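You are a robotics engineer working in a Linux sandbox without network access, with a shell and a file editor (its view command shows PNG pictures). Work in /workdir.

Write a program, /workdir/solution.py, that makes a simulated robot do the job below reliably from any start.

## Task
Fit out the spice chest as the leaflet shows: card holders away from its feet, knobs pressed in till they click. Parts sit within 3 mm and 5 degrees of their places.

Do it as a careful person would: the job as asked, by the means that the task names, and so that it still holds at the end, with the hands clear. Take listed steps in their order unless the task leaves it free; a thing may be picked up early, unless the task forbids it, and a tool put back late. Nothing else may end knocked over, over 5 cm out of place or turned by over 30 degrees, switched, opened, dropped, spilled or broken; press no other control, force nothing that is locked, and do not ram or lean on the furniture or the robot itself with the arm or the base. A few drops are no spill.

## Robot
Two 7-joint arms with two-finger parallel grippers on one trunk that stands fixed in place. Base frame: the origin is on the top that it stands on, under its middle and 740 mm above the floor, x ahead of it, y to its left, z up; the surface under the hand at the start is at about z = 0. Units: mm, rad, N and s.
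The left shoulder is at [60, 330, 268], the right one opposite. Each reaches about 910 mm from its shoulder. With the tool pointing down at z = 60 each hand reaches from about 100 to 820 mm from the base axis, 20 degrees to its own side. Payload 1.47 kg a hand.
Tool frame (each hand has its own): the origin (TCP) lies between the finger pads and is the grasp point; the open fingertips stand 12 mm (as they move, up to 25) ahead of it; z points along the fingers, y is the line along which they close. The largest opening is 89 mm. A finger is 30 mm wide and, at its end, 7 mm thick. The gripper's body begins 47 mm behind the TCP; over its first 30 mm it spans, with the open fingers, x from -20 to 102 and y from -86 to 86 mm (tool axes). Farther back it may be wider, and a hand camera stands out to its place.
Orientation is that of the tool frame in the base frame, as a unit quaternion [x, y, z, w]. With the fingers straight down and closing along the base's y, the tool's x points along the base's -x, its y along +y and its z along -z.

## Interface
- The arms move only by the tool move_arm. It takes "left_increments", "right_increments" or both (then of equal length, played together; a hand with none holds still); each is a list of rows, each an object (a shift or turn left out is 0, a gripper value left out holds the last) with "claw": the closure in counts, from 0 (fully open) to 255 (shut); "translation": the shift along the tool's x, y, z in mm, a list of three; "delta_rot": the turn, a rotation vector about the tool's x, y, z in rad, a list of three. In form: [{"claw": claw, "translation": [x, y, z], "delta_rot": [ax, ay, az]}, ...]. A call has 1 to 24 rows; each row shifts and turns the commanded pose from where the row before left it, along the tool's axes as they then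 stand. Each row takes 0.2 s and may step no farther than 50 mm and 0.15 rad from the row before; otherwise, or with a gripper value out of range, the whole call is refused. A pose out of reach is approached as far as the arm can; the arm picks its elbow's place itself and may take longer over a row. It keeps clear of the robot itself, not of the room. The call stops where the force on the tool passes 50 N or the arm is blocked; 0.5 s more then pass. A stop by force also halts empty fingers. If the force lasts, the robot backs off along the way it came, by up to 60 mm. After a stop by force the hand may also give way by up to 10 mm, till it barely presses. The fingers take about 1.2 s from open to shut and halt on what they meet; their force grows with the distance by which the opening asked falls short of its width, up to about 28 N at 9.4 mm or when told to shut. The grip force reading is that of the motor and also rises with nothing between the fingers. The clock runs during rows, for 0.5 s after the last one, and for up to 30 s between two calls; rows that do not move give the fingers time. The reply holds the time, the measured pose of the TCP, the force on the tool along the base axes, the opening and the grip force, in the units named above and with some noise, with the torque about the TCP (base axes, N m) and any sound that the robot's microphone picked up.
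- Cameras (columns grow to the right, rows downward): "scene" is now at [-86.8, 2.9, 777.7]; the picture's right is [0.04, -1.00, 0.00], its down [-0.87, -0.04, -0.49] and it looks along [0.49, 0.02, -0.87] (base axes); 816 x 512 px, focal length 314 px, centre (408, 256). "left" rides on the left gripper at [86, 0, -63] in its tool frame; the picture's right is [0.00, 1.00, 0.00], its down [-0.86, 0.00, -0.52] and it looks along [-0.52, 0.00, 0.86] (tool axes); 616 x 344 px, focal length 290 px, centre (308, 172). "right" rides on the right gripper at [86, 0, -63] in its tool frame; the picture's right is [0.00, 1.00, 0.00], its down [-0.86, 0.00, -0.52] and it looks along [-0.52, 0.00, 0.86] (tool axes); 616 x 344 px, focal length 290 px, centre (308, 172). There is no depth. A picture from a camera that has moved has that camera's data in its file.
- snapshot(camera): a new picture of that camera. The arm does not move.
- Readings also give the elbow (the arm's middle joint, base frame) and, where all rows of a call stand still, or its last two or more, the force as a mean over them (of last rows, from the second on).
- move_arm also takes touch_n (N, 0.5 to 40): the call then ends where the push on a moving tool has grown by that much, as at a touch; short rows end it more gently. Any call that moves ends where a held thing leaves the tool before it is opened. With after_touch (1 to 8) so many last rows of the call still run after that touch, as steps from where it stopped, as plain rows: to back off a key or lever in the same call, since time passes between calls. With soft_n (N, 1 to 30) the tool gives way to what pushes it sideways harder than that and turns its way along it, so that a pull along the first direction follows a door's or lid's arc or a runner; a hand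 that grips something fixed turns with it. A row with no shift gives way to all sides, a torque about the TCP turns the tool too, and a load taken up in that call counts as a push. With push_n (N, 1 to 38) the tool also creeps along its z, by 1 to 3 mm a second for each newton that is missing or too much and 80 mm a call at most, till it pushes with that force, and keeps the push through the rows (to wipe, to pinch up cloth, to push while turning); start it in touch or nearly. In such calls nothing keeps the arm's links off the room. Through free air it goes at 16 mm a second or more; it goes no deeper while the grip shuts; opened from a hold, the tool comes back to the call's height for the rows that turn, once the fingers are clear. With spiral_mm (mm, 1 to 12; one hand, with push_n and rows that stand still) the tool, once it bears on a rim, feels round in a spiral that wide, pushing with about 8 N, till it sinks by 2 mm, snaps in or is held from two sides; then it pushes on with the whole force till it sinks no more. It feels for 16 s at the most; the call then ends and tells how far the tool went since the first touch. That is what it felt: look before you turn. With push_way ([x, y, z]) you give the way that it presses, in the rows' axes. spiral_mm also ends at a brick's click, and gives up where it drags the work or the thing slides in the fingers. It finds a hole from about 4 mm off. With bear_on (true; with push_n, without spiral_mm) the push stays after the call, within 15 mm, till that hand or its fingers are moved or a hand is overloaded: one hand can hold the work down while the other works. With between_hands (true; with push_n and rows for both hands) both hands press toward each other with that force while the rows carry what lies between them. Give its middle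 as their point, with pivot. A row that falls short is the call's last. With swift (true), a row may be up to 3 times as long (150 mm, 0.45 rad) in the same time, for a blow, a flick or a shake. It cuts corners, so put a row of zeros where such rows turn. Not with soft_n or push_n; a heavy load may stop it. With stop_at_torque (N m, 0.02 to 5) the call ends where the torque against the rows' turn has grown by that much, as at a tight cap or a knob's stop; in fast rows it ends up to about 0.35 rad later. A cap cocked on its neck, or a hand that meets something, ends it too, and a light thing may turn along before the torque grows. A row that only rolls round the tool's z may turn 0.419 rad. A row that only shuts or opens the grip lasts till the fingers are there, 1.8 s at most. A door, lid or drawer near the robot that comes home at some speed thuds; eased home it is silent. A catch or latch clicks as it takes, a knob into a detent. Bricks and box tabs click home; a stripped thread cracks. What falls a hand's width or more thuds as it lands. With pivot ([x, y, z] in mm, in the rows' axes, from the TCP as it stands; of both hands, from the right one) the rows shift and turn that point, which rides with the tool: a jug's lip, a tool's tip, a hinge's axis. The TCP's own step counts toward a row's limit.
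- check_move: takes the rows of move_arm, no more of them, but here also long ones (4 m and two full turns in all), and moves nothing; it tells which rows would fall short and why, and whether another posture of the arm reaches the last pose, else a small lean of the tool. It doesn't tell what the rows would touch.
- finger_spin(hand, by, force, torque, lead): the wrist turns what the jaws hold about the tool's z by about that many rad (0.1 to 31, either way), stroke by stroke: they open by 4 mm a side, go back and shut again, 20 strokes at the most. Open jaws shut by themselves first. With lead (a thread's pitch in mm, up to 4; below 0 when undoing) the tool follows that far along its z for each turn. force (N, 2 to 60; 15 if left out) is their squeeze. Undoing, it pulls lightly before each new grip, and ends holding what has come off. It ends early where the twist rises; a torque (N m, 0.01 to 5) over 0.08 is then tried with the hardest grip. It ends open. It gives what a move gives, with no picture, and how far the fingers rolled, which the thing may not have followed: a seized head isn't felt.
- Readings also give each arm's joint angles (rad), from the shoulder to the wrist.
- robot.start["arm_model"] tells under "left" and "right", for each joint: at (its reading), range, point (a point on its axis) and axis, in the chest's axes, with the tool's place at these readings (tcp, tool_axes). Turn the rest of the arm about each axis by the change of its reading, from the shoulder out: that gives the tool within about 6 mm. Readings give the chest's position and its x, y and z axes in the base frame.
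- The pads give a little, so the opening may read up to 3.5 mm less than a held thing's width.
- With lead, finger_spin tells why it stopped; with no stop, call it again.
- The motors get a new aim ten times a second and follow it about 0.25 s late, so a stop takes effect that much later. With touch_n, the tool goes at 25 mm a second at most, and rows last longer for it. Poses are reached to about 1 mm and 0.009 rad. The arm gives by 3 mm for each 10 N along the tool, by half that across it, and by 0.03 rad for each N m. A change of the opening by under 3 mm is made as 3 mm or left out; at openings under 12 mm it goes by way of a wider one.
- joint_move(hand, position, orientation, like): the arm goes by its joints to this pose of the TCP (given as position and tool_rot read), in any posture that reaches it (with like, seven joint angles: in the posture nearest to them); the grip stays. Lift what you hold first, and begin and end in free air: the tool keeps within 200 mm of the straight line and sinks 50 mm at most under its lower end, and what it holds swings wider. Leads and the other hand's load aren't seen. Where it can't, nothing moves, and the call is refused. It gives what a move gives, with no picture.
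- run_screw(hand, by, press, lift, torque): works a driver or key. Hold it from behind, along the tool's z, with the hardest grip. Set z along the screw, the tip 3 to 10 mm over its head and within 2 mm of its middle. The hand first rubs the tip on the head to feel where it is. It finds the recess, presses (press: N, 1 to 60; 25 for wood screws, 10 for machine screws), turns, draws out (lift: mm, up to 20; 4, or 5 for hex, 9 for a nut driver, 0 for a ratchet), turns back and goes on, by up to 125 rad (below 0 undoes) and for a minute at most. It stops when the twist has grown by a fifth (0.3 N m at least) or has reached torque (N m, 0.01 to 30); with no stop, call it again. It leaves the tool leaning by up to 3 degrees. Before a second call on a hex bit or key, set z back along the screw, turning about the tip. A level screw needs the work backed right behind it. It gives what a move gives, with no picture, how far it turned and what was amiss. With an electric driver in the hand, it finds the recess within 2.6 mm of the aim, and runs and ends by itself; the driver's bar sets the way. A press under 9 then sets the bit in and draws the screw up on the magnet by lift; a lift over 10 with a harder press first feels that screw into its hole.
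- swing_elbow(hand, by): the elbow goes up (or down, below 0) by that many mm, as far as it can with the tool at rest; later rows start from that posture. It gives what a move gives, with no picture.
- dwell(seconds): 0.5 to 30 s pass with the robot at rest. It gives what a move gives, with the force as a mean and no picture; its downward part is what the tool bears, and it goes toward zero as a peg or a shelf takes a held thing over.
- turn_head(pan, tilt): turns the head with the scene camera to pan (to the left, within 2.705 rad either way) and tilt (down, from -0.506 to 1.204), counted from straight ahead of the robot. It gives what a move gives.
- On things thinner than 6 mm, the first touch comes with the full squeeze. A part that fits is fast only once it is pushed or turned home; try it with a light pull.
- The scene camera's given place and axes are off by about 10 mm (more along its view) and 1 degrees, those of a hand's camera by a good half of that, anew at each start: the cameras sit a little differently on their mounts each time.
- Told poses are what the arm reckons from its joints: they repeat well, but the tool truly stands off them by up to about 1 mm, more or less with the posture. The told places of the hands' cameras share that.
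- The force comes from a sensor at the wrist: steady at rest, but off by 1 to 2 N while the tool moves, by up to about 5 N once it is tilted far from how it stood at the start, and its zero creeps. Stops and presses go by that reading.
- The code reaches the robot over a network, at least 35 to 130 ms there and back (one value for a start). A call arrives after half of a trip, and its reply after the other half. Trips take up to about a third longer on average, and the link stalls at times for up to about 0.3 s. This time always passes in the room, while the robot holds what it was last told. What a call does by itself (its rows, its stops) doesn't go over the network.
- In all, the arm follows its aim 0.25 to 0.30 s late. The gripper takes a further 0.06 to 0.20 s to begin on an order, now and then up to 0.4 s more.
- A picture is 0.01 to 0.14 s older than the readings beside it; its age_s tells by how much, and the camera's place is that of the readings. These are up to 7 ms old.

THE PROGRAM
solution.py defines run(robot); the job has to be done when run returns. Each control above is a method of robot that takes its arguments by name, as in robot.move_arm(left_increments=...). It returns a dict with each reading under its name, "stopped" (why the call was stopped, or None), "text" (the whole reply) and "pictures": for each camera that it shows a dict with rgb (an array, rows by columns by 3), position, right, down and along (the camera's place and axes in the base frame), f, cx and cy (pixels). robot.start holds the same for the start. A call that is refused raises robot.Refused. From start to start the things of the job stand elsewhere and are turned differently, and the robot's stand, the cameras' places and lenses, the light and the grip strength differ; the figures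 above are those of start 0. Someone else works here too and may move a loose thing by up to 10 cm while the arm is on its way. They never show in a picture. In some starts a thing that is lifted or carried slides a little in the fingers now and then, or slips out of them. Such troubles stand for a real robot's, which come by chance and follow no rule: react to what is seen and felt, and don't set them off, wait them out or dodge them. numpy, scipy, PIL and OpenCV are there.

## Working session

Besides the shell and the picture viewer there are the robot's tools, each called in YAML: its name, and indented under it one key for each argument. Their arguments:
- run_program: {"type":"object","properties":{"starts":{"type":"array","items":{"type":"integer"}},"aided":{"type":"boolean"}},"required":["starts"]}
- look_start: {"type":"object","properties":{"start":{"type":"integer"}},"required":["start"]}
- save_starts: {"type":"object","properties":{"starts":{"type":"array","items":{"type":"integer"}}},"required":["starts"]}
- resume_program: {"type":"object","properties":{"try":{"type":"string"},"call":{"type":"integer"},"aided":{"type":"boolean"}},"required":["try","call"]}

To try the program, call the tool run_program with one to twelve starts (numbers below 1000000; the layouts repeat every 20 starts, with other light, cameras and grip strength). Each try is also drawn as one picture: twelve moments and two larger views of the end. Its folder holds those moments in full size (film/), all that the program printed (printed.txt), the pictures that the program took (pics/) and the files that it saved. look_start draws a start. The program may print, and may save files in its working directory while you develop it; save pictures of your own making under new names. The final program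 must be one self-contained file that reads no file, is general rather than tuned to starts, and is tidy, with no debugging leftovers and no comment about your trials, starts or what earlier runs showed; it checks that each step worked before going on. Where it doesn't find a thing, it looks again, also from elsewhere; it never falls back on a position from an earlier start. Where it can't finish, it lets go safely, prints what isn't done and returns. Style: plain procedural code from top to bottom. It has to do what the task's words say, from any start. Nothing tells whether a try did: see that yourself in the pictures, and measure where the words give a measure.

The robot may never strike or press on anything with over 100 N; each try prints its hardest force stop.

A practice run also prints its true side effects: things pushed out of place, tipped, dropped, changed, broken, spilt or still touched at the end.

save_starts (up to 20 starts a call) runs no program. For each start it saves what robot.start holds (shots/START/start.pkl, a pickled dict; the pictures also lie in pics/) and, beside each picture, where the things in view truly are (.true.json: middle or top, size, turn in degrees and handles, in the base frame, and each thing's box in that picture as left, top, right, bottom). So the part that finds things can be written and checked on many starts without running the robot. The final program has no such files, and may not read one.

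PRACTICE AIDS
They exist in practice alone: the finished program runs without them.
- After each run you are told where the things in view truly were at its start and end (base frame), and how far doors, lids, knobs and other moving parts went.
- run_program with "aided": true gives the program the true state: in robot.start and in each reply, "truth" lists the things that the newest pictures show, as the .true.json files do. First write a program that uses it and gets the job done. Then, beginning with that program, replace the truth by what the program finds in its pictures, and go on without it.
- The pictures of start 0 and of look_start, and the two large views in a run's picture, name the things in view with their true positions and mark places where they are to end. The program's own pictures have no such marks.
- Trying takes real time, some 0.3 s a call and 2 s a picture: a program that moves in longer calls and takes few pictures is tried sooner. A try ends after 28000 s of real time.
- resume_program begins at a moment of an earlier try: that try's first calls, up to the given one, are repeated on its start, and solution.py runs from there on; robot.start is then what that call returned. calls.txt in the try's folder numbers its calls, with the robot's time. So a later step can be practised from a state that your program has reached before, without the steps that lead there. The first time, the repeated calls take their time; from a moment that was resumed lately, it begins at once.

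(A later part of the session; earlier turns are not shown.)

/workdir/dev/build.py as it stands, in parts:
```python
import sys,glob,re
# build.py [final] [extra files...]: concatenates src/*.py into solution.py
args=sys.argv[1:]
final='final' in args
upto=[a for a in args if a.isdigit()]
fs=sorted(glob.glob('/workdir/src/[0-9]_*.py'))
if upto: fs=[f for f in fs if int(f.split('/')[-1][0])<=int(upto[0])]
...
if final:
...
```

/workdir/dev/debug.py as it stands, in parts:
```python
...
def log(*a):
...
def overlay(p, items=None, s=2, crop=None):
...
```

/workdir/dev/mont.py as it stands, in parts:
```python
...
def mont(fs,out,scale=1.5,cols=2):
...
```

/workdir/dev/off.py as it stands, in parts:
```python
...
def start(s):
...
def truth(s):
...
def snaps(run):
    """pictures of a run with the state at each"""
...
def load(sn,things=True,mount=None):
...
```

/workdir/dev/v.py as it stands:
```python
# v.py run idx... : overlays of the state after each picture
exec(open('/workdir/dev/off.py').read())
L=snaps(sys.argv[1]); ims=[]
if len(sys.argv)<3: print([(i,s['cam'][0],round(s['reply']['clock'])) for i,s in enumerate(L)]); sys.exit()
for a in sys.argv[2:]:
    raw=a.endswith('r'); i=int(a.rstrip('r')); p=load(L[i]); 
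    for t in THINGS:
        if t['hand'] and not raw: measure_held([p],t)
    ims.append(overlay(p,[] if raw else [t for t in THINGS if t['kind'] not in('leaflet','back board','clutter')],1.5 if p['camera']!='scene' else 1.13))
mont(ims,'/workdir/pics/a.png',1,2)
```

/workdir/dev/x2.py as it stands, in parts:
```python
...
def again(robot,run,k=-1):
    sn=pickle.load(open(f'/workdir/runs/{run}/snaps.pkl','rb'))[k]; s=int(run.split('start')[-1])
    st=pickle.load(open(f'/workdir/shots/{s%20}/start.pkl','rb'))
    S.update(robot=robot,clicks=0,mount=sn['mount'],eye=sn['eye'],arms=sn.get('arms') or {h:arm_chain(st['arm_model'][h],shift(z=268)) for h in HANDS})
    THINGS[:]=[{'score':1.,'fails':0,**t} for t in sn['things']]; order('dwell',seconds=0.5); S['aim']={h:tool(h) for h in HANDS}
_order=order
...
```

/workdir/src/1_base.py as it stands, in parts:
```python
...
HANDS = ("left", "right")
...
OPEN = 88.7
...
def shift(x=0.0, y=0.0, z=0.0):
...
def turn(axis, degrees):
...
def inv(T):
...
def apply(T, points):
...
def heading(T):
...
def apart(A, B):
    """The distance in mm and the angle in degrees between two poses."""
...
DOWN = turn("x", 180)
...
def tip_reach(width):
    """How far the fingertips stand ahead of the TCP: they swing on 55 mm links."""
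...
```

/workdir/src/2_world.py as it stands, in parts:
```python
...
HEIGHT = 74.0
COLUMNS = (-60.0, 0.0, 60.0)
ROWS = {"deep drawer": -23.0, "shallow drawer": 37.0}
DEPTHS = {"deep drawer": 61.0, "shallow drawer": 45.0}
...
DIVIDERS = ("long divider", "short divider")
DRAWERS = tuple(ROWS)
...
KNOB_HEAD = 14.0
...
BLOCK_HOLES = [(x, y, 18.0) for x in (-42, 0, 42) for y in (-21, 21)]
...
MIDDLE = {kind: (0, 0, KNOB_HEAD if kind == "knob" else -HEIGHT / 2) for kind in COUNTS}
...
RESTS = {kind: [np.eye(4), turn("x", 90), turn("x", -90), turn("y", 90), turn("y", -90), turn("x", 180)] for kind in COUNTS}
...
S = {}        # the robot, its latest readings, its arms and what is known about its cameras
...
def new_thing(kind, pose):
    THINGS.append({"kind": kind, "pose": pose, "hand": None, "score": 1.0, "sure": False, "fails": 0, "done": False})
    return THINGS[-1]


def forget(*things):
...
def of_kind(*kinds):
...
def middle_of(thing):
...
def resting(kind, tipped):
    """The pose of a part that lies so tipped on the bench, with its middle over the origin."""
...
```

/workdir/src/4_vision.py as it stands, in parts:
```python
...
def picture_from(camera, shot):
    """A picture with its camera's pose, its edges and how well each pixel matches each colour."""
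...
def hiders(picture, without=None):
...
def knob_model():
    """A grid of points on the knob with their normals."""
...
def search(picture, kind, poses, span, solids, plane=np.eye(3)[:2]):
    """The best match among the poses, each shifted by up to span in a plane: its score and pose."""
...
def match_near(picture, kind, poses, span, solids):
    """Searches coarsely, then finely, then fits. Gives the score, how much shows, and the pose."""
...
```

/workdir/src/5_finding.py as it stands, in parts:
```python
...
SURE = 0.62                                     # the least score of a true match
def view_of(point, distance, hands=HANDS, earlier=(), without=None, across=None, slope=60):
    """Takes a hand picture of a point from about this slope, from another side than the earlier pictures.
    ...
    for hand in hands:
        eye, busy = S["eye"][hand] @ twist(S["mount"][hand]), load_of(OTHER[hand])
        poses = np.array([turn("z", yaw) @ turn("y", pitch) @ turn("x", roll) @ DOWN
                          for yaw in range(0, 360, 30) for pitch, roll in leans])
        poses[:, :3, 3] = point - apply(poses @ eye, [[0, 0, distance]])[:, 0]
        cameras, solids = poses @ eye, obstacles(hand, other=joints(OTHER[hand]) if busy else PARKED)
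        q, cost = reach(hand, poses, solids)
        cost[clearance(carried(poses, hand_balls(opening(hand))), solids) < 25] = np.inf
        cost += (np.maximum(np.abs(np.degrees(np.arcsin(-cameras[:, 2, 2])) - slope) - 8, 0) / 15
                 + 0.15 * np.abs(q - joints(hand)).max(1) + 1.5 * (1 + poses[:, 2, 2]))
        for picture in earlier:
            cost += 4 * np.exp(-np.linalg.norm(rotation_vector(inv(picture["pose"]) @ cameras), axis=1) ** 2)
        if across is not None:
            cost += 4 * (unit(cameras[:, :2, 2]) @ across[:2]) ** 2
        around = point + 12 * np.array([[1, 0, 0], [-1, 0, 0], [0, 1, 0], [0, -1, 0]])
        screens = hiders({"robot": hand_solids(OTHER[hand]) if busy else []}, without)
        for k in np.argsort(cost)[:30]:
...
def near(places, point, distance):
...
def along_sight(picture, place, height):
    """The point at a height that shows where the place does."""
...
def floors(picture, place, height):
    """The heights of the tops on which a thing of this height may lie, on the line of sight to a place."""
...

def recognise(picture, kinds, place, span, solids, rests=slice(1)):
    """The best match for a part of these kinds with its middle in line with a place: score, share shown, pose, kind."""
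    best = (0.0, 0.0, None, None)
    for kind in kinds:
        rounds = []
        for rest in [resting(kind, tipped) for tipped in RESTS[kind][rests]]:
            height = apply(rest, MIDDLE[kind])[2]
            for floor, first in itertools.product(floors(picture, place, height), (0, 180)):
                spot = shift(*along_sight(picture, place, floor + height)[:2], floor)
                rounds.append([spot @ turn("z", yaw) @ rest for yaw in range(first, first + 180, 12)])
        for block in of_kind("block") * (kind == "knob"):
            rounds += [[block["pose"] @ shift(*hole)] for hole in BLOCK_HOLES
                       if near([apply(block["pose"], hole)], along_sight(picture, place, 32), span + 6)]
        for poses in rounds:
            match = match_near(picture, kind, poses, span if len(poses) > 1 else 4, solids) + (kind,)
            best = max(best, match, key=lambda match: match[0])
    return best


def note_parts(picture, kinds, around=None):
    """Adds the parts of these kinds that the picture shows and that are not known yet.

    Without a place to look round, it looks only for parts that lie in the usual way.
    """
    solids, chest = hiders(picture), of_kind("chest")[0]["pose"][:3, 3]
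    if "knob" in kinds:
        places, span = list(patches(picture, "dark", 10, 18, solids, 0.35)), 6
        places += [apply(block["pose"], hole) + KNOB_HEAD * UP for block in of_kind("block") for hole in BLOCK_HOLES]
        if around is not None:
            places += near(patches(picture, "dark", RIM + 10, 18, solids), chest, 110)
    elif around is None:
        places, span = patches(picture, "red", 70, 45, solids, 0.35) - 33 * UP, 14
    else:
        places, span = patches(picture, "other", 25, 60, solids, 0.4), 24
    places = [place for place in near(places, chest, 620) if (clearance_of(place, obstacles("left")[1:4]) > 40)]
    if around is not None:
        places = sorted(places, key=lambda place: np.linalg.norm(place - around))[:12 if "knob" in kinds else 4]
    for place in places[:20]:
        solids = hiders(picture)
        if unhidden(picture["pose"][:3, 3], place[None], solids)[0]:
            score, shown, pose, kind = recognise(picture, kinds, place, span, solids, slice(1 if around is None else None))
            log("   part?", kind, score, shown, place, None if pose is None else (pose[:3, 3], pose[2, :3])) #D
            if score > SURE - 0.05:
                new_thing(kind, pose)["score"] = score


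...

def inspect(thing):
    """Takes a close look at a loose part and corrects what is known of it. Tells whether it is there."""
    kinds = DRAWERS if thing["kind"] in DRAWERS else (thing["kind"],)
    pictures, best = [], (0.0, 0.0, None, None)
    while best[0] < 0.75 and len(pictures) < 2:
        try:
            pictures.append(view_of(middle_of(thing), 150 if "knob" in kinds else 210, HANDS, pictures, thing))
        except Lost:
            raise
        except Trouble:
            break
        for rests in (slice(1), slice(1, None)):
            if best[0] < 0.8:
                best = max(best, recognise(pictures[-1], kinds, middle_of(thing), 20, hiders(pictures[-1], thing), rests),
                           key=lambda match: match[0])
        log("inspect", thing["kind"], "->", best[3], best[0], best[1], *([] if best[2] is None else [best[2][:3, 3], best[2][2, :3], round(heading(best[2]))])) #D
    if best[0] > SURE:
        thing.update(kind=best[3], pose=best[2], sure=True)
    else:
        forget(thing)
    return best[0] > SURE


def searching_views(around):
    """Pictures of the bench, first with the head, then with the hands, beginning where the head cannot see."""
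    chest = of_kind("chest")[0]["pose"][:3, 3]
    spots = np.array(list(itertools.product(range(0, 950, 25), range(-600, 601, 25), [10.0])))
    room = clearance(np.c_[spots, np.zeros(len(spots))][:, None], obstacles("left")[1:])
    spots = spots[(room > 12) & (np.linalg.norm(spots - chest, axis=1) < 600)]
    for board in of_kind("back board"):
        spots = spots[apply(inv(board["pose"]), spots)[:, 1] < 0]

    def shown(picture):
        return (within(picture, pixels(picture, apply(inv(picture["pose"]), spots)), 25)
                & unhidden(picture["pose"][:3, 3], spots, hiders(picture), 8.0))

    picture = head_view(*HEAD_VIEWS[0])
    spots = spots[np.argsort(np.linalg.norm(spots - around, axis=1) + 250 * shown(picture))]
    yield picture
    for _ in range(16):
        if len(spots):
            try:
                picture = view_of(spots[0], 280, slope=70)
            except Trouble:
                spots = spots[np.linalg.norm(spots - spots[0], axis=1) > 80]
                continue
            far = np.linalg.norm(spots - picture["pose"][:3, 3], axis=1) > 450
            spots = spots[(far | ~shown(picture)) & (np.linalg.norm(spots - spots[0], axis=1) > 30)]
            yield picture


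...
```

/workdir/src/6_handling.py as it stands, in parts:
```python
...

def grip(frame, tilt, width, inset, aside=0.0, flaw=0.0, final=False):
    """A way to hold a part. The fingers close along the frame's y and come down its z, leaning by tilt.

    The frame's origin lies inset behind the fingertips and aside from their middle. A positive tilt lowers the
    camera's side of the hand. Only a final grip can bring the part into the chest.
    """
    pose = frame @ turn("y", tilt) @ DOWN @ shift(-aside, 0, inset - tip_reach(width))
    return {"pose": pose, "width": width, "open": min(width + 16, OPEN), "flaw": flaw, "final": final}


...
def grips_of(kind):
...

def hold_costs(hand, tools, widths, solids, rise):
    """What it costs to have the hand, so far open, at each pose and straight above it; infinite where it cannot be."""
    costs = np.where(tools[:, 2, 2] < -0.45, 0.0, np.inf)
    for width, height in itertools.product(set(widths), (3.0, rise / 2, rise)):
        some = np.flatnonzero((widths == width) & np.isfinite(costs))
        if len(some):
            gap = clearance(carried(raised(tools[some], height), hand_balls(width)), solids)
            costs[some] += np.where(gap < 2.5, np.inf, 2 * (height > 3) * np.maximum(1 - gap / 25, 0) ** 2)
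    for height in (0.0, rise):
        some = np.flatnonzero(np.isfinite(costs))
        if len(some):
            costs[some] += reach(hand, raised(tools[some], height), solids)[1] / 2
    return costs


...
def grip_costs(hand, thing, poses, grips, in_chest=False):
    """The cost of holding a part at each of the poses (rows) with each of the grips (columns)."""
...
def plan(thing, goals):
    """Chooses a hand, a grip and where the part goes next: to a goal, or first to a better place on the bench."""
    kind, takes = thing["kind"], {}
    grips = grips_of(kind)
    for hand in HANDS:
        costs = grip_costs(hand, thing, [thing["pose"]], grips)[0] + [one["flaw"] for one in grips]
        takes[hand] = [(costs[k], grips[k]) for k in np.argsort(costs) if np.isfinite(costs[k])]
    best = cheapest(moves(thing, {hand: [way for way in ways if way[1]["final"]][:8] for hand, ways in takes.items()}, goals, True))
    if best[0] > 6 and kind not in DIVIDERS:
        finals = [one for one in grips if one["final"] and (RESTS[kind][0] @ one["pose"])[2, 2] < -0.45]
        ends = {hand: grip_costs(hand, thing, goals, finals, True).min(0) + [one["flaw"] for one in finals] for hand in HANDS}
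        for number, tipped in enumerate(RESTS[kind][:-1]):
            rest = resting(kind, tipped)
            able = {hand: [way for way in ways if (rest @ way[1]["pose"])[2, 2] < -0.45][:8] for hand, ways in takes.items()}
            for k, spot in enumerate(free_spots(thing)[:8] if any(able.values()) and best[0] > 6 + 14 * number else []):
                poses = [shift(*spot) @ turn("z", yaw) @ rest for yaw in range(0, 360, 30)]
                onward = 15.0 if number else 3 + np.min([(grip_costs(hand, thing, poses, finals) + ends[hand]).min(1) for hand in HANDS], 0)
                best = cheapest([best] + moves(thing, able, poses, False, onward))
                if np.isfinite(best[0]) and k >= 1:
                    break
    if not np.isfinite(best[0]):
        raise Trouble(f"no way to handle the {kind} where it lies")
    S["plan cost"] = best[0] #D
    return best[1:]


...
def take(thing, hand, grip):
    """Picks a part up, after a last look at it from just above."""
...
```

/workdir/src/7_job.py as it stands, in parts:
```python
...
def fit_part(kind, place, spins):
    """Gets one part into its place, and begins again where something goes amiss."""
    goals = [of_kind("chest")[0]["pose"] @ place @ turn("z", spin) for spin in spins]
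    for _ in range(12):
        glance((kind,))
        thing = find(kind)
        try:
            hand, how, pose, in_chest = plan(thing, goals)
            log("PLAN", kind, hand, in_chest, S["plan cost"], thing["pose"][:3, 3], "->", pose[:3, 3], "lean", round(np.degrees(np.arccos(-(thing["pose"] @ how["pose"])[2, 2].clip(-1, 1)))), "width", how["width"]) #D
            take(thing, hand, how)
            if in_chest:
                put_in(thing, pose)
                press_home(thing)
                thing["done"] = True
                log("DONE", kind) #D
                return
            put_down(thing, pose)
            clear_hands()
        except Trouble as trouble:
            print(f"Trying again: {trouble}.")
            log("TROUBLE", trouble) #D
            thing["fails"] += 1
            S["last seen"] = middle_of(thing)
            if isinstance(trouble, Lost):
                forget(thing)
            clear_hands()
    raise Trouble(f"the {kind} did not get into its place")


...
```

```bash
cd /workdir; cat runs/021_start0/printed.txt; grep -v "part?" runs/021_start0/log.txt | cut -c1-200
```

```text
Trying again: no way to handle the knob where it lies.
Trying again: no way to handle the knob where it lies.
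Trying again: no way to handle the knob where it lies.
Trying again: no way to handle the knob where it lies.
Trying again: no way to handle the knob where it lies.
Trying again: no way to handle the knob where it lies.
Trying again: no way to handle the knob where it lies.
Trying again: no way to handle the knob where it lies.
Trying again: no way to handle the knob where it lies.
Trying again: no way to handle the knob where it lies.
Trying again: no way to handle the knob where it lies.
Trying again: no way to handle the knob where it lies.
Traceback (most recent call last):
  File "solution.py", line 1630, in run
    for st in STEPS[9:]: fit_part(*st)
                         ~~~~~~~~^^^^^
  File "solution.py", line 1567, in fit_part
    raise Trouble(f"the {kind} did not get into its place")
<run_path>.Trouble: the knob did not get into its place
 474.3 inspect knob -> knob 0.88 1.00 [ 356.76 -261.19    6.85] [-0.97  0.    0.24] 109
 474.3 PLAN knob right True 1.08 [ 356.76 -261.19    6.85] -> [432.24 204.98  80.  ] lean 38 width 19.00
 488.4    before grip knob 0.85 1.00 [ 2.04  1.63 -0.16] 0.42
 494.0    table at -2.51 [ 0.3 -0.1  0.2]
 496.3    gripped 18.40 [-0.11  0.12  0.11]
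 504.4    chest 0.77 [-0.59 -0.44  0.09] [-0.26  0.11 -0.05]
 504.4    held knob 0.82 0.94 [-0.67  0.07  2.04] [-0.01  0.51  0.  ]
 508.6    peck 0 at 0.35 [0.5 0.1 1.9] False
 508.6    seated [0.5 0.1 1.9] 18.40 short 0.59
 514.0    in place? knob 0.81 0.94 [ 0.82 -0.1   1.  ]
 518.1    touch 0.62 True
 519.0    press [0.66 0.72 0.62] [-0.51 -0.44  2.9 ]
 519.8    press [0.36 0.52 0.32] [-0.61 -0.64  6.2 ]
 520.6    press [0.46 0.82 0.22] [-0.81 -1.34  8.9 ]
 521.4    press [0.66 0.82 0.12] [-1.11 -1.14 11.2 ]
 522.3    press [ 0.56  1.22 -0.28] [-1.01 -1.24 14.2 ]
 523.1    HEARD snap
 523.1    press [ 0.36  0.72 -0.98] [-2.41 -2.74 17.2 ]
 526.5 DONE knob
 535.8 inspect knob -> knob 0.84 1.00 [ 178.79 -118.57    6.85] [-0.97  0.    0.24] -89
 535.8 PLAN knob left False 4.52 [ 178.79 -118.57    6.85] -> [188.24  -6.79   6.85] lean 0 width 19.00
 542.7    before grip knob 0.82 1.00 [-0.92 -0.65 -0.28] 0.40
 548.3    table at -2.43 [-0.2 -0.1  0.5]
 550.6    gripped 18.40 [-0.49  0.24  0.16]
 561.8    put down at -1.01
 576.2 inspect knob -> knob 0.85 1.00 [187.13  -7.58   6.85] [-0.97  0.    0.24] 29
 576.2 PLAN knob left True 1.08 [187.13  -7.58   6.85] -> [474.51 162.39  80.  ] lean 38 width 19.00
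 582.3    before grip knob 0.90 1.00 [ 0.18  0.41 -0.32] 0.16
 588.0    table at -2.94 [-0.5 -0.3  0.7]
 590.3    gripped 18.40 [-0.31 -0.25 -0.06]
 597.7    chest 0.84 [ 1.5   0.57 -0.47] [ 0.18  0.03 -0.14]
 597.7    held knob 0.60 0.83 [-1.09  0.81 -0.91] [-0.06  0.22  0.05]
 601.7    peck 0 at -0.64 [-0.8 -0.4  0.2] False
 601.7    seated [-0.8 -0.4  0.2] 18.40 short 3.69
 606.7    in place? knob 0.80 0.92 [-0.68 -1.82  1.  ]
 610.7    touch -0.08 True
 611.5    press [ 0.59 -0.39 -0.28] [-0.58 -0.05  3.67]
 612.4    press [ 1.29 -0.39 -0.48] [-2.08 -0.15  8.67]
 613.2    press [ 1.39 -1.09 -0.88] [-1.88  0.85 11.47]
 614.0    HEARD snap
 614.0    press [ 0.89 -0.89 -1.38] [-2.78  1.25 14.27]
 617.3 DONE knob
 625.7 inspect knob -> knob 0.90 1.00 [387.87  33.45   6.85] [-0.97  0.    0.24] -174
 625.7 PLAN knob left True 1.08 [387.87  33.45   6.85] -> [474.83 247.24  80.  ] lean 38 width 19.00
 637.9    before grip knob 0.81 1.00 [-2.34 -1.69 -0.26] 1.02
 643.5    table at -3.11 [-0.4  0.   0.7]
 645.8    gripped 18.40 [-0.17  0.21  0.22]
 652.4    chest 0.75 [ 2.31  0.99 -0.43] [ 0.1   0.1  -0.02]
 652.4    held knob 0.65 0.66 [0.44 1.22 0.14] [-0.02  1.21  0.01]
 657.2    peck 0 at -0.97 [-0.4 -0.3  0.2] False
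 657.2    seated [-0.4 -0.3  0.2] 18.40 short 2.15
 662.9    in place? knob 0.80 0.92 [-0.85 -2.34  1.  ]
 667.0    touch -0.08 True
 667.8    press [ 0.97  0.06 -0.08] [-0.51  0.32  3.59]
 668.7    press [ 1.37 -0.14 -0.38] [-1.51  0.82  8.79]
 669.5    press [ 1.67  0.16 -0.58] [-1.71 -0.08 11.79]
 670.3    HEARD snap
 670.3    press [ 0.97  0.36 -1.78] [-2.61  1.22 14.59]
 673.6 DONE knob
 677.8    gone knob 0.56 1.00 [1057.57  281.67    6.85]
 682.8 inspect knob -> knob 0.81 1.00 [ 414.56 -174.2     6.85] [-0.97 -0.    0.24] 7
 682.8 PLAN knob left False 4.52 [ 414.56 -174.2     6.85] -> [238.24  -6.79   6.85] lean 0 width 19.00
 690.7    before grip knob 0.84 1.00 [ 0.49 -0.36 -0.23] 1.19
 696.6    table at -2.58 [-0.6  0.2  0.9]
 698.8    gripped 18.40 [-0.62  0.26  0.35]
 708.9    put down at -0.61
 723.1 inspect knob -> knob 0.91 1.00 [240.16  -6.46   6.85] [-0.97 -0.    0.24] 29
 723.1 PLAN knob left True 1.08 [240.16  -6.46   6.85] -> [517.09 204.65  80.  ] lean 38 width 19.00
 734.8    before grip knob 0.89 1.00 [-1.33 -0.24 -0.19] 0.01
 740.6    table at -3.18 [-0.8  0.3  0.9]
 742.8    gripped 18.40 [-0.69  0.24  0.13]
 750.6    chest 0.88 [ 2.02  0.57 -0.57] [ 0.02  0.03 -0.16]
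 750.6    held knob 0.60 0.66 [-2.72  0.83  0.21] [ 0.01 -0.79 -0.04]
 754.4    peck 0 at 4.01 [-0.8  0.2  0.7] True
 757.2    peck 1 at 4.51 [-0.8  0.2  0.6] True
 759.9    peck 2 at 4.11 [-0.8  0.3  0.7] True
 762.4    peck 3 at 4.11 [-1.   0.3  0.6] True
 765.7    peck 4 at -1.69 [-0.7  0.1  0.4] False
 765.7    seated [-0.7  0.1  0.4] 18.40 short 3.67
 771.2    in place? knob 0.81 0.92 [-0.27 -1.62  1.  ]
 775.1    touch -0.08 True
 775.9    press [ 0.51 -0.55 -0.28] [-1.01  0.12  3.67]
 776.9    press [ 0.91 -0.45 -0.38] [-2.31  0.62  8.37]
 777.7    press [ 1.11 -0.35 -0.58] [-2.31  0.22 10.97]
 778.5    press [ 1.31 -0.35 -0.88] [-1.71  0.22 13.47]
 779.3    HEARD snap
 779.3    press [ 0.41 -0.45 -1.58] [-2.81  0.52 17.27]
 782.6 DONE knob
 792.1 inspect knob -> knob 0.87 1.00 [535.09  87.69   6.85] [-0.97  0.    0.24] 16
 792.1 PLAN knob left True 1.09 [535.09  87.69   6.85] -> [389.65 162.71  80.  ] lean 38 width 19.00
 804.3    before grip knob 0.80 1.00 [-0.83 -0.84  0.02] 1.97
 810.3    table at -3.69 [-1.   0.1  0.7]
 812.6    gripped 18.40 [-0.91  0.01  0.1 ]
 820.5    chest 0.75 [ 1.32  1.15 -0.41] [-0.22  0.04 -0.08]
 820.5    held knob 0.73 0.81 [-1.48  0.92 -0.32] [-0.08  0.38  0.05]
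 824.5    peck 0 at -1.06 [-0.7  0.5  0.1] False
 824.5    seated [-0.7  0.5  0.1] 18.40 short 3.48
 830.0    in place? knob 0.81 0.92 [-0.71 -1.87  1.  ]
 833.9    touch -0.18 True
 834.8    press [ 0.85 -0.51 -0.28] [-0.34  0.59  3.92]
 835.6    press [ 1.25 -0.31 -0.48] [-1.34  0.59  9.22]
 836.4    press [ 1.65 -0.51 -0.78] [-1.34  1.39 12.52]
 837.2    HEARD snap
 837.2    press [ 1.65 -0.31 -1.48] [-2.84  1.09 15.82]
 840.5 DONE knob
 849.1 inspect knob -> knob 0.69 1.00 [469.27  51.94  22.  ] [ 0. -0. -1.] 108
 861.4 inspect knob -> knob 0.78 1.00 [471.64  61.56   6.85] [-0.97 -0.    0.24] -117
 861.4 TROUBLE no way to handle the knob where it lies
 870.1 TROUBLE no way to handle the knob where it lies
 872.1 TROUBLE no way to handle the knob where it lies
 874.0 TROUBLE no way to handle the knob where it lies
 876.0 TROUBLE no way to handle the knob where it lies
 878.0 TROUBLE no way to handle the knob where it lies
 880.0 TROUBLE no way to handle the knob where it lies
 881.9 TROUBLE no way to handle the knob where it lies
 883.6 TROUBLE no way to handle the knob where it lies
 885.5 TROUBLE no way to handle the knob where it lies
 887.5 TROUBLE no way to handle the knob where it lies
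 889.4 TROUBLE no way to handle the knob where it lies
```

```bash
cd /workdir; python3 dev/v.py 021_start0; cat > dev/t9.py <<'E'
exec(open('/workdir/dev/off.py').read())
L=snaps('021_start0'); ims=[]
ks=[i for i,s in enumerate(L) if 845<s['reply']['clock']<865 and s['cam']!='scene']
th=[t for t in L[-1]['things'] if t['kind']=='knob' and not t['done']]; print([t['pose'][:3,3] for t in th])
for k in ks:
    p=load(L[k]); ims+= [overlay(p,[],1.5), overlay(p,[(t['kind'],t['pose']) for t in th]+of_kind('chest'),1.5)]
mont(ims,'pics/a.png',1,2)
E
python3 dev/t9.py
```

```text
[(0, 's', 459), (1, 'l', 474), (2, 'r', 488), (3, 'r', 504), (4, 'r', 514), (5, 's', 531), (6, 'l', 536), (7, 'l', 543), (8, 's', 572), (9, 'l', 576), (10, 'l', 582), (11, 'l', 598), (12, 'l', 607), (13, 's', 621), (14, 'r', 626), (15, 'l', 638), (16, 'l', 652), (17, 'l', 663), (18, 's', 678), (19, 'l', 683), (20, 'l', 691), (21, 's', 719), (22, 'r', 723), (23, 'l', 735), (24, 'l', 751), (25, 'l', 771), (26, 's', 787), (27, 'r', 792), (28, 'l', 804), (29, 'l', 820), (30, 'l', 830), (31, 's', 845), (32, 'r', 849), (33, 'l', 861), (34, 's', 870), (35, 's', 872), (36, 's', 874), (37, 's', 876), (38, 's', 878), (39, 's', 880), (40, 's', 882), (41, 's', 884), (42, 's', 886), (43, 's', 888), (44, 's', 889)]
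[array([471.64,  61.56,   6.85])]
```

View /workdir/pics/a.png

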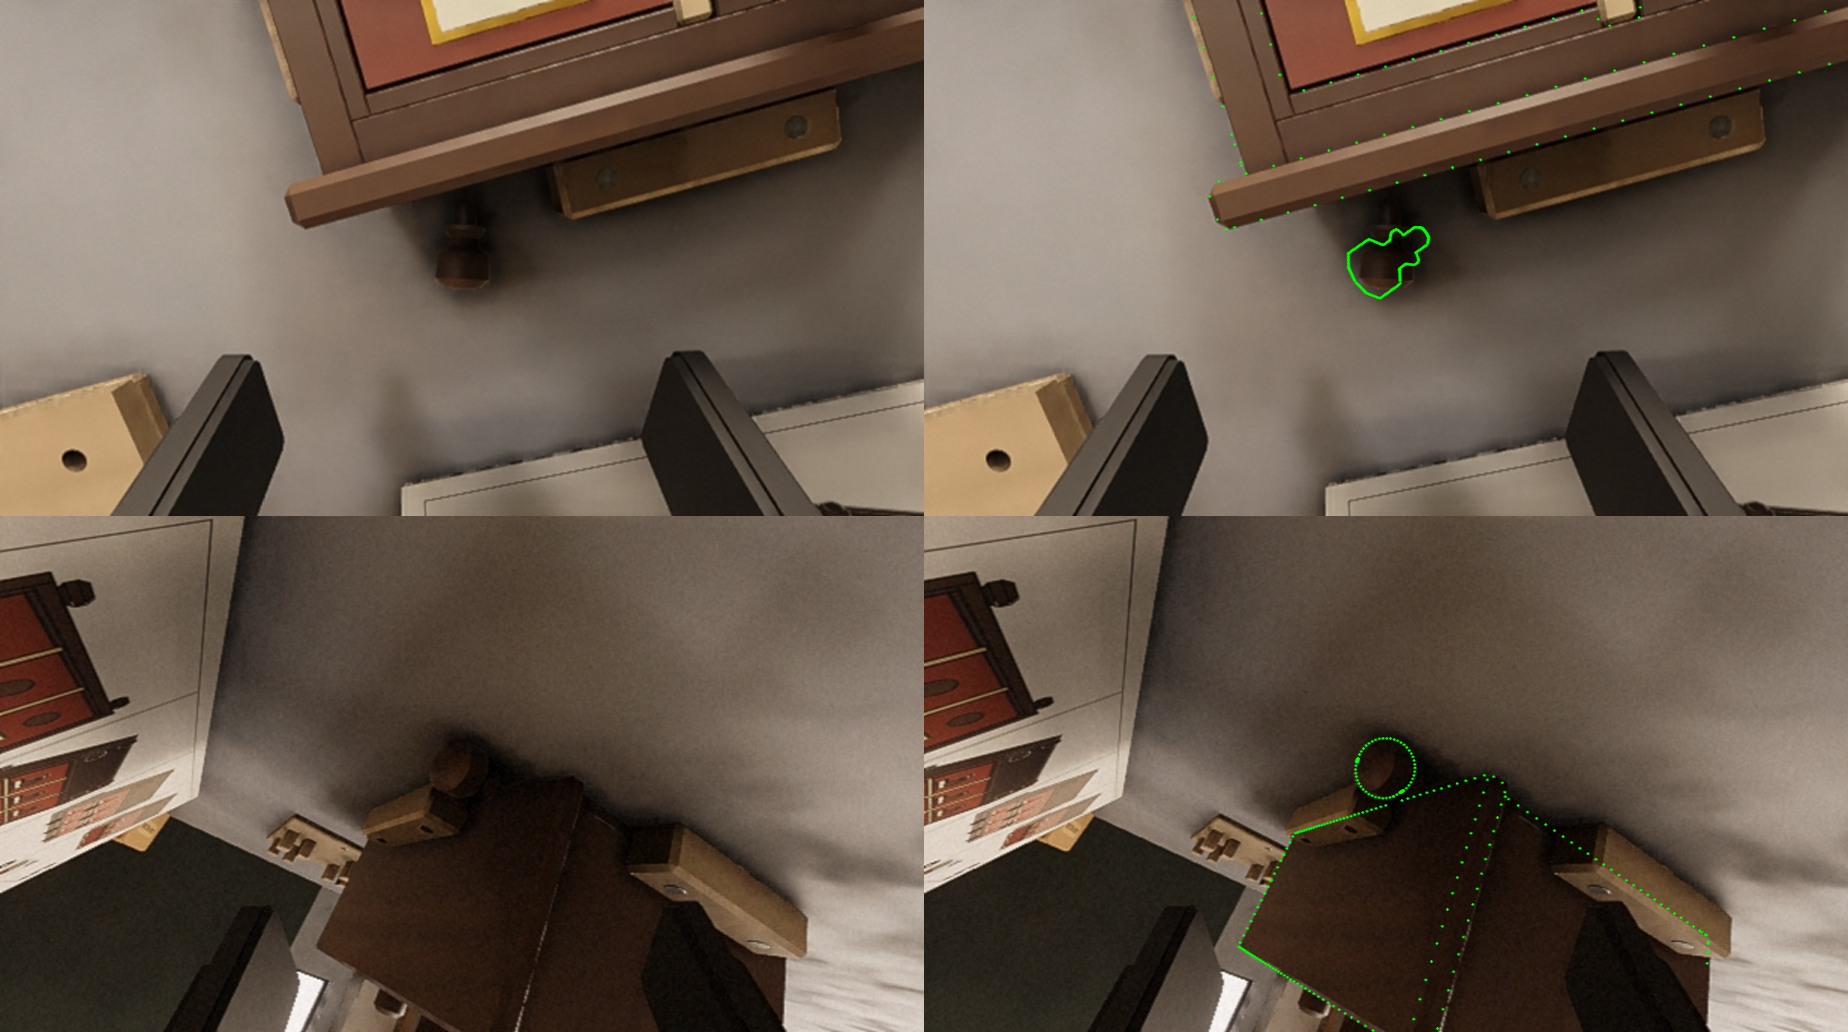

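```bash
cd /workdir; cat > dev/t6.py <<'E'
exec(open('/workdir/dev/off.py').read())
def world(s,filled=False):
    st=start(s); tr=truth(s)
    ld=[t for t in tr if 'long' in t['name']][0]
    C=shift(*ld['centre'][:2])@turn('z',ld['yaw'])@shift(265,-107)
    new_thing('chest',C); new_thing('rack',C@shift(-265,42)); new_thing('block',C@shift(275.9,157.7)); 
    lf=[t for t in tr if 'leaflet' in t['name']]
    new_thing('leaflet',shift(*lf[0]['centre'][:2])@turn('z',lf[0]['yaw'])@shift(0,-80)@turn('x',62) if lf else C@shift(-39,210)@turn('x',62))
    new_thing('back board',C@shift(0,420)); new_thing('clutter',C@shift(580,332))
    if filled:
        for k in DRAWERS:
            for x in COLUMNS: new_thing(k,C@shift(x,ROWS[k],80))['done']=True
    else:
        new_thing('long divider',C@shift(-265,107,80)); new_thing('short divider',C@shift(-265,42,80)); new_thing('short divider',C@shift(-265,-23,80))
    for t in tr:
        if 'drawer' in t['name'] and not filled: new_thing(t['name'],shift(*t['centre'][:2],74)@turn('z',t['yaw']))
        if 'knob' in t['name']:
            new_thing('knob',shift(*t['centre'][:2],18) if t['tilt']==0 else lying(t['centre'],t['yaw']))['c']=t['centre']
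    p=picture_from('scene',st['pictures']['scene']); p['colours'][...,1]=1; S['bench']=p
    return C
def lying(c,yaw): return shift(*c[:2])@turn('z',yaw)@shift(7)@resting('knob',turn('y',76))
if __name__=='__main__':
  for s in map(int,sys.argv[1:]):
    C=world(s,True); t0=time.time(); G=grips_of('knob'); out=[]
    for th in of_kind('knob'):
        P=th['pose']; poses=[P] if P[2,2]>.9 else [lying(th['c'],y) for y in range(0,360,15)]
        c=np.min([grip_costs(h,th,poses,G).min(1) for h in HANDS],0)
        if not np.isfinite(c).all(): out.append('C(%d,%d) B(%d,%d) '%(*apply(inv(C),th['c'])[:2],*th['c'][:2])+''.join('.' if np.isfinite(x) else 'X' for x in c))
    print(s,round(heading(C)),len(of_kind('knob')),sum(t['pose'][2,2]>.9 for t in of_kind('knob')),*out,sep='  ',flush=True)
E
(python3 dev/t6.py $(seq 0 9) > /tmp/a.txt &  python3 dev/t6.py $(seq 10 19) > /tmp/b.txt; wait); cat /tmp/a.txt /tmp/b.txt
```

```text
0  -135  6  0  C(3,131) B(541,90) ......X.....X...........  C(79,99) B(465,59) XXXXXXXXXXXXXXXXXXXX...X  C(272,232) B(423,-172) .......X................
1  -135  6  0  C(128,150) B(466,-12) ..XX...X................  C(309,242) B(403,-205) ..............XX...X....  C(345,256) B(388,-240) ......X.................  C(328,90) B(283,-111) XX................XX...X  C(101,132) B(473,20) ...............XX..XX...
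2  0  6  0  C(-10,129) B(390,167) ..............XXXX.XX.X.  C(362,125) B(762,163) ...X....XXX.XXXX....X...  C(277,88) B(677,126) ...XX..XXX..............
3  0  6  0  C(457,20) B(857,58) ..X.................X...
4  -135  6  0  C(333,106) B(290,-126) XXXX...X.....XXX...XXXXX
5  -135  6  0  C(362,126) B(213,-161) XXXXXXX................X  C(254,218) B(354,-149) XXX.XXXXXXXXXXX.XXXX...X
6  -90  6  1  C(100,-125) B(113,200) .X........X.....XX....X.  C(194,147) B(386,106) .XXX....XXXX.XXXXXXXXXXX
7  0  6  0  C(411,165) B(811,203) .......X...........X....  C(363,208) B(763,246) ............X...X.......  C(426,121) B(826,159) .......X....X......X....
8  -135  6  0  C(317,275) B(386,-199) ......X...X.............
9  -135  6  0  C(128,59) B(331,52) XXXXXXXXXXXXXX......XXXX  C(280,221) B(338,-170) XX...XXXXXXXXX..........  C(27,121) B(447,80) ....XXXXXXXXXX..X.......
10  0  5  0  C(272,218) B(672,256) .XXXX...XXXX.XXXXXXXXXXX  C(-44,115) B(356,153) X..XX......XX..XXXXXXXXX  C(189,117) B(589,155) X..XX..................X
11  0  6  0  C(10,-114) B(410,-76) ...X.....X..............  C(183,153) B(583,191) ..XX.................XX.
12  -135  6  0  C(126,87) B(424,34) ..XX...XX...............
13  -135  6  0  C(176,128) B(417,-31) .................X......
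14  -135  6  0  C(47,111) B(496,73) XXXXXXXXXXXXXXXXX.....XX  C(352,195) B(340,-202) .XXXX.XXXX...X......XX..  C(358,111) B(276,-147) ..XXX.................XX
15  -135  6  0  C(123,109) B(441,21) .........X..............  C(364,160) B(307,-186) XXX.XXXX....X..........X
16  0  6  0  C(459,66) B(859,104) ..X.................X...  C(37,115) B(437,153) XXX.....XX..XXXXXXXXXX..
17  0  6  0
18  -135  6  0  C(-86,111) B(591,168) .....XXXX.XXXX..........  C(-25,122) B(556,117) .XX..XXXXXXXXXX.........
19  -135  6  0  C(407,175) B(287,-227) .X...X..................  C(367,172) B(313,-196) XXX..XXX....X......X....
```

```bash
cd /workdir; python3 - <<'E'
p='/workdir/src/6_handling.py'; s=open(p).read()
a=s.index('def grip('); b=s.index('def hold_costs')
s=s[:a]+'''def grip(frame, tilt, width, inset, aside=0.0, flaw=0.0, final=False, spare=16):
    """A way to hold a part. The fingers close along the frame's y and come down its z, leaning by tilt.

    The frame's origin lies inset behind the fingertips and aside from their middle. A positive tilt lowers the
    camera's side of the hand. Only a final grip can bring the part into the chest.
    """
    pose = frame @ turn("y", tilt) @ DOWN @ shift(-aside, 0, inset - tip_reach(width))
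    return {"pose": pose, "width": width, "open": min(round(width) + spare, OPEN), "flaw": flaw, "final": final}


def low_grip(frame, lean, width, depth, aside=0.0, **details):
    """A grip on a small part on the bench, with the fingers' lowest corner depth under the frame's origin."""
    inset = depth * np.interp(abs(lean), (0, 15, 30), (1, 0.65, 0.46))
    if lean:
        aside = np.sign(lean) * max(16 - (depth - inset * np.cos(np.radians(lean))) / np.sin(np.radians(abs(lean))), 0)
    return grip(frame, lean, width, inset, aside, spare=9, **details)


def divider_grips():
    for x, spin, tilt in itertools.product((0, -25, 25), (0, 180), (0, 15, -15, 30, -30)):
        yield grip(shift(x, 0, -12) @ turn("z", spin), tilt, 6.0, 12, flaw=abs(x) / 10 + abs(tilt) / 20, final=True)


def drawer_grips(depth):
    """Grips on a drawer's front, and on its corners for standing a fallen one up."""
    for spin, tilt in itertools.product((0, 90, 180, 270), range(-165, 181, 15)):
        width, length = (53.0, depth) if spin % 180 else (depth, 53.0)
        if abs(tilt) <= 45:
            yield grip(turn("z", spin) @ shift(z=-9), tilt, width, 9, flaw=abs(tilt) / 20, final=spin % 180 != 0 and abs(tilt) < 20)
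        if tilt % 90:
            corner = shift(np.sign(tilt) * (length / 2 - 11), 0, -11 if abs(tilt) < 90 else 11 - HEIGHT)
            yield grip(turn("z", spin) @ corner, tilt, width, 9, flaw=1.5 + abs(abs(tilt) % 90 - 45) / 15)


def knob_grips():
    """A lying knob is taken with the hand leaning over its head, and put in with the hand leaning the other way.

    Where there is no room for that, it is taken any way round and laid down elsewhere.
    """
    head, lying = shift(z=KNOB_HEAD + 2), resting("knob", RESTS["knob"][0])
    skin = apply(lying, knob_model()[0].reshape(-1, 3))
    leans = [(lean, 0) for lean in (0, 15, -15, 30, -30, 38, -38, 45, -45, 53, -53)] + [(0, 9), (0, -9)]
    for spin, (lean, aside) in itertools.product(range(0, 360, 15), leans):
        if spin % 180 == 0:
            yield low_grip(head @ turn("y", -76) @ turn("z", spin), lean, 19.0, 8.8, aside,
                           flaw=abs(lean) / 60 + abs(aside) / 9, final=spin > 0 and lean < -35)
        elif abs(lean) < 35:
            across = skin @ turn("z", spin)[:3, 1]
            middle = (skin[across.argmin()] + skin[across.argmax()]) / 2
            yield low_grip(inv(lying) @ shift(*middle[:2], 7) @ turn("z", spin), lean, np.ptp(across), 5.8, aside,
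                           flaw=2.5 + abs(lean) / 30 + abs(aside) / 9)
    for spin, tilt in itertools.product(range(0, 360, 15), (0, 20, -20)):
        yield grip(head @ turn("z", spin), tilt, 19.0, 9 - abs(tilt) / 8, flaw=abs(tilt) / 20, final=tilt >= 0, spare=9)
    for spin in range(0, 360, 30):
        yield low_grip(shift(z=KNOB_HEAD) @ turn("y", 180) @ turn("z", spin), 45, 19.0, 6.8, flaw=3)


@functools.cache
def grips_of(kind):
    return list(knob_grips() if kind == "knob" else divider_grips() if kind in DIVIDERS else drawer_grips(DEPTHS[kind]))


'''+s[b:]
open(p,'w').write(s)
E
(python3 dev/t6.py $(seq 0 9) > /tmp/a.txt &  python3 dev/t6.py $(seq 10 19) > /tmp/b.txt; wait); cat /tmp/a.txt /tmp/b.txt
```

```text
0  -135  6  0  C(79,99) B(465,59) XXXXXX..XXX..XXXXXXX...X
1  -135  6  0
2  0  6  0
3  0  6  0  C(457,20) B(857,58) ..XXXXXX.......XXXXXX...
4  -135  6  0
5  -135  6  0
6  -90  6  1
7  0  6  0
8  -135  6  0
9  -135  6  0  C(128,59) B(331,52) ...X........X...........
10  0  5  0
11  0  6  0
12  -135  6  0
13  -135  6  0
14  -135  6  0
15  -135  6  0
16  0  6  0
17  0  6  0
18  -135  6  0
19  -135  6  0
```

```bash
cd /workdir; python3 - <<'E'
p='/workdir/src/6_handling.py'; s=open(p).read()
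s=s.replace("elif abs(lean) < 35:","elif lean % 15 == 0:")
s=s.replace("costs[some] += np.where(gap < 2.5, np.inf, 2 * (height > 3) * np.maximum(1 - gap / 25, 0) ** 2)",
 "costs[some] += np.where(gap < 0.8, np.inf, 4 * (gap < 2.5) + 2 * (height > 3) * np.maximum(1 - gap / 25, 0) ** 2)")
s=s.replace('''[0] + [one["flaw"] for one in grips]
        takes''','''[0] + [one["flaw"] for one in grips]
        for tried_hand, tried in thing["tried"]:
            costs += 3 * (tried_hand == hand) * np.array([apart(one["pose"], tried["pose"])[1] < 10 for one in grips])
        takes''')
open(p,'w').write(s)
p='/workdir/src/2_world.py'; s=open(p).read()
s=s.replace('"fails": 0, "done"','"fails": 0, "tried": [],\n                   "done"')
open(p,'w').write(s)
p='/workdir/src/7_job.py'; s=open(p).read()
s=s.replace('''            take(thing, hand, how)
''','''            thing["tried"].append((hand, how))
            take(thing, hand, how)
            thing["tried"].clear()
''')
open(p,'w').write(s)
p='/workdir/src/5_finding.py'; s=open(p).read()
a=s.index('def recognise'); b=s.index('def note_parts')
s=s[:a]+'''def recognise(picture, kinds, place, span, solids, rests):
    """Matches for a part of these kinds with its middle in line with a place: score, pose and kind of each."""
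    found = []
    for kind in kinds:
        rounds = []
        for rest in [resting(kind, tipped) for tipped in RESTS[kind][rests]]:
            height, sector = apply(rest, MIDDLE[kind])[2], 90 if kind == "knob" else 180
            for floor, first in itertools.product(floors(picture, place, height), range(0, 360, sector)):
                spot = shift(*along_sight(picture, place, floor + height)[:2], floor)
                rounds.append([spot @ turn("z", yaw) @ rest for yaw in range(first, first + sector, 12)])
        for block in of_kind("block") * (kind == "knob"):
            rounds += [[block["pose"] @ shift(*hole)] for hole in BLOCK_HOLES
                       if near([apply(block["pose"], hole)], along_sight(picture, place, 32), span + 6)]
        for poses in rounds:
            score, _, pose = match_near(picture, kind, poses, span if len(poses) > 1 else 4, solids)
            found.append((score - oddness(kind, pose), pose, kind))
    return found


def oddness(kind, pose):
    """A match must be clearly better to count for a part that lies in an unusual way."""
    return 0.0 if pose[2, 2] > 0.1 else 0.08 if kind == "knob" else 0.03


def likeliest(matches):
    return max(matches, key=lambda match: match[0], default=(0.0, None, None))


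'''+s[b:]
s=s.replace('''            score, shown, pose, kind = recognise(picture, kinds, place, span, solids, slice(1 if around is None else None))
            log("   part?", kind, score, shown, place,''','''            score, pose, kind = likeliest(recognise(picture, kinds, place, span, solids, slice(1 if around is None else None)))
            log("   part?", kind, score, place,''')
a=s.index('def inspect'); b=s.index('def searching_views')
s=s[:a]+'''def inspect(thing):
    """Takes a close look at a loose part, in doubt from several sides, and corrects what is known of it."""
    kinds = DRAWERS if thing["kind"] in DRAWERS else (thing["kind"],)
    pictures, found, best = [], [], likeliest([])
    for enough in (0.8, 0.74, 0):
        try:
            pictures.append(view_of(middle_of(thing), 150 if "knob" in kinds else 210, HANDS, pictures, thing, slope=68))
        except Trouble:
            break
        for rests in (slice(1), slice(1, None)):
            if likeliest(found)[0] < 0.8 or rests.start is None:
                found += recognise(pictures[-1], kinds, middle_of(thing), 20, hiders(pictures[-1], thing), rests)
        best = likeliest([(np.mean([search(picture, kind, [pose], 3, hiders(picture, thing))[0] for picture in pictures])
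                           - oddness(kind, pose), pose, kind) for _, pose, kind in found])
        log("inspect", thing["kind"], "->", best[2], best[0], likeliest(found)[0], best[1][:3, 3], best[1][2, :3], round(heading(best[1]))) #D
        if best[0] > enough or likeliest(found)[0] < SURE - 0.1:
            break
    if best[0] > SURE - 0.04:
        thing.update(pose=best[1], kind=best[2], sure=True)
    else:
        forget(thing)
    return thing["sure"]


'''+s[b:]
s=s.replace("- slope) - 8, 0) / 15","- slope) - 8, 0) / 10")
open(p,'w').write(s)
p='/workdir/dev/x2.py'; s=open(p).read()
s=s.replace("{'score':1.,'fails':0,**t}","{'score':1.,'fails':0,'tried':[],**t}")
open(p,'w').write(s)
E
python3 dev/t6.py 0 3 9; python3 dev/build.py dev/x2.py
```

```text
0  -135  6  0  C(79,99) B(465,59) XXXX....XXX....XXX......
3  0  6  0
9  -135  6  0  C(128,59) B(331,52) ...X....................
1657 lines
```

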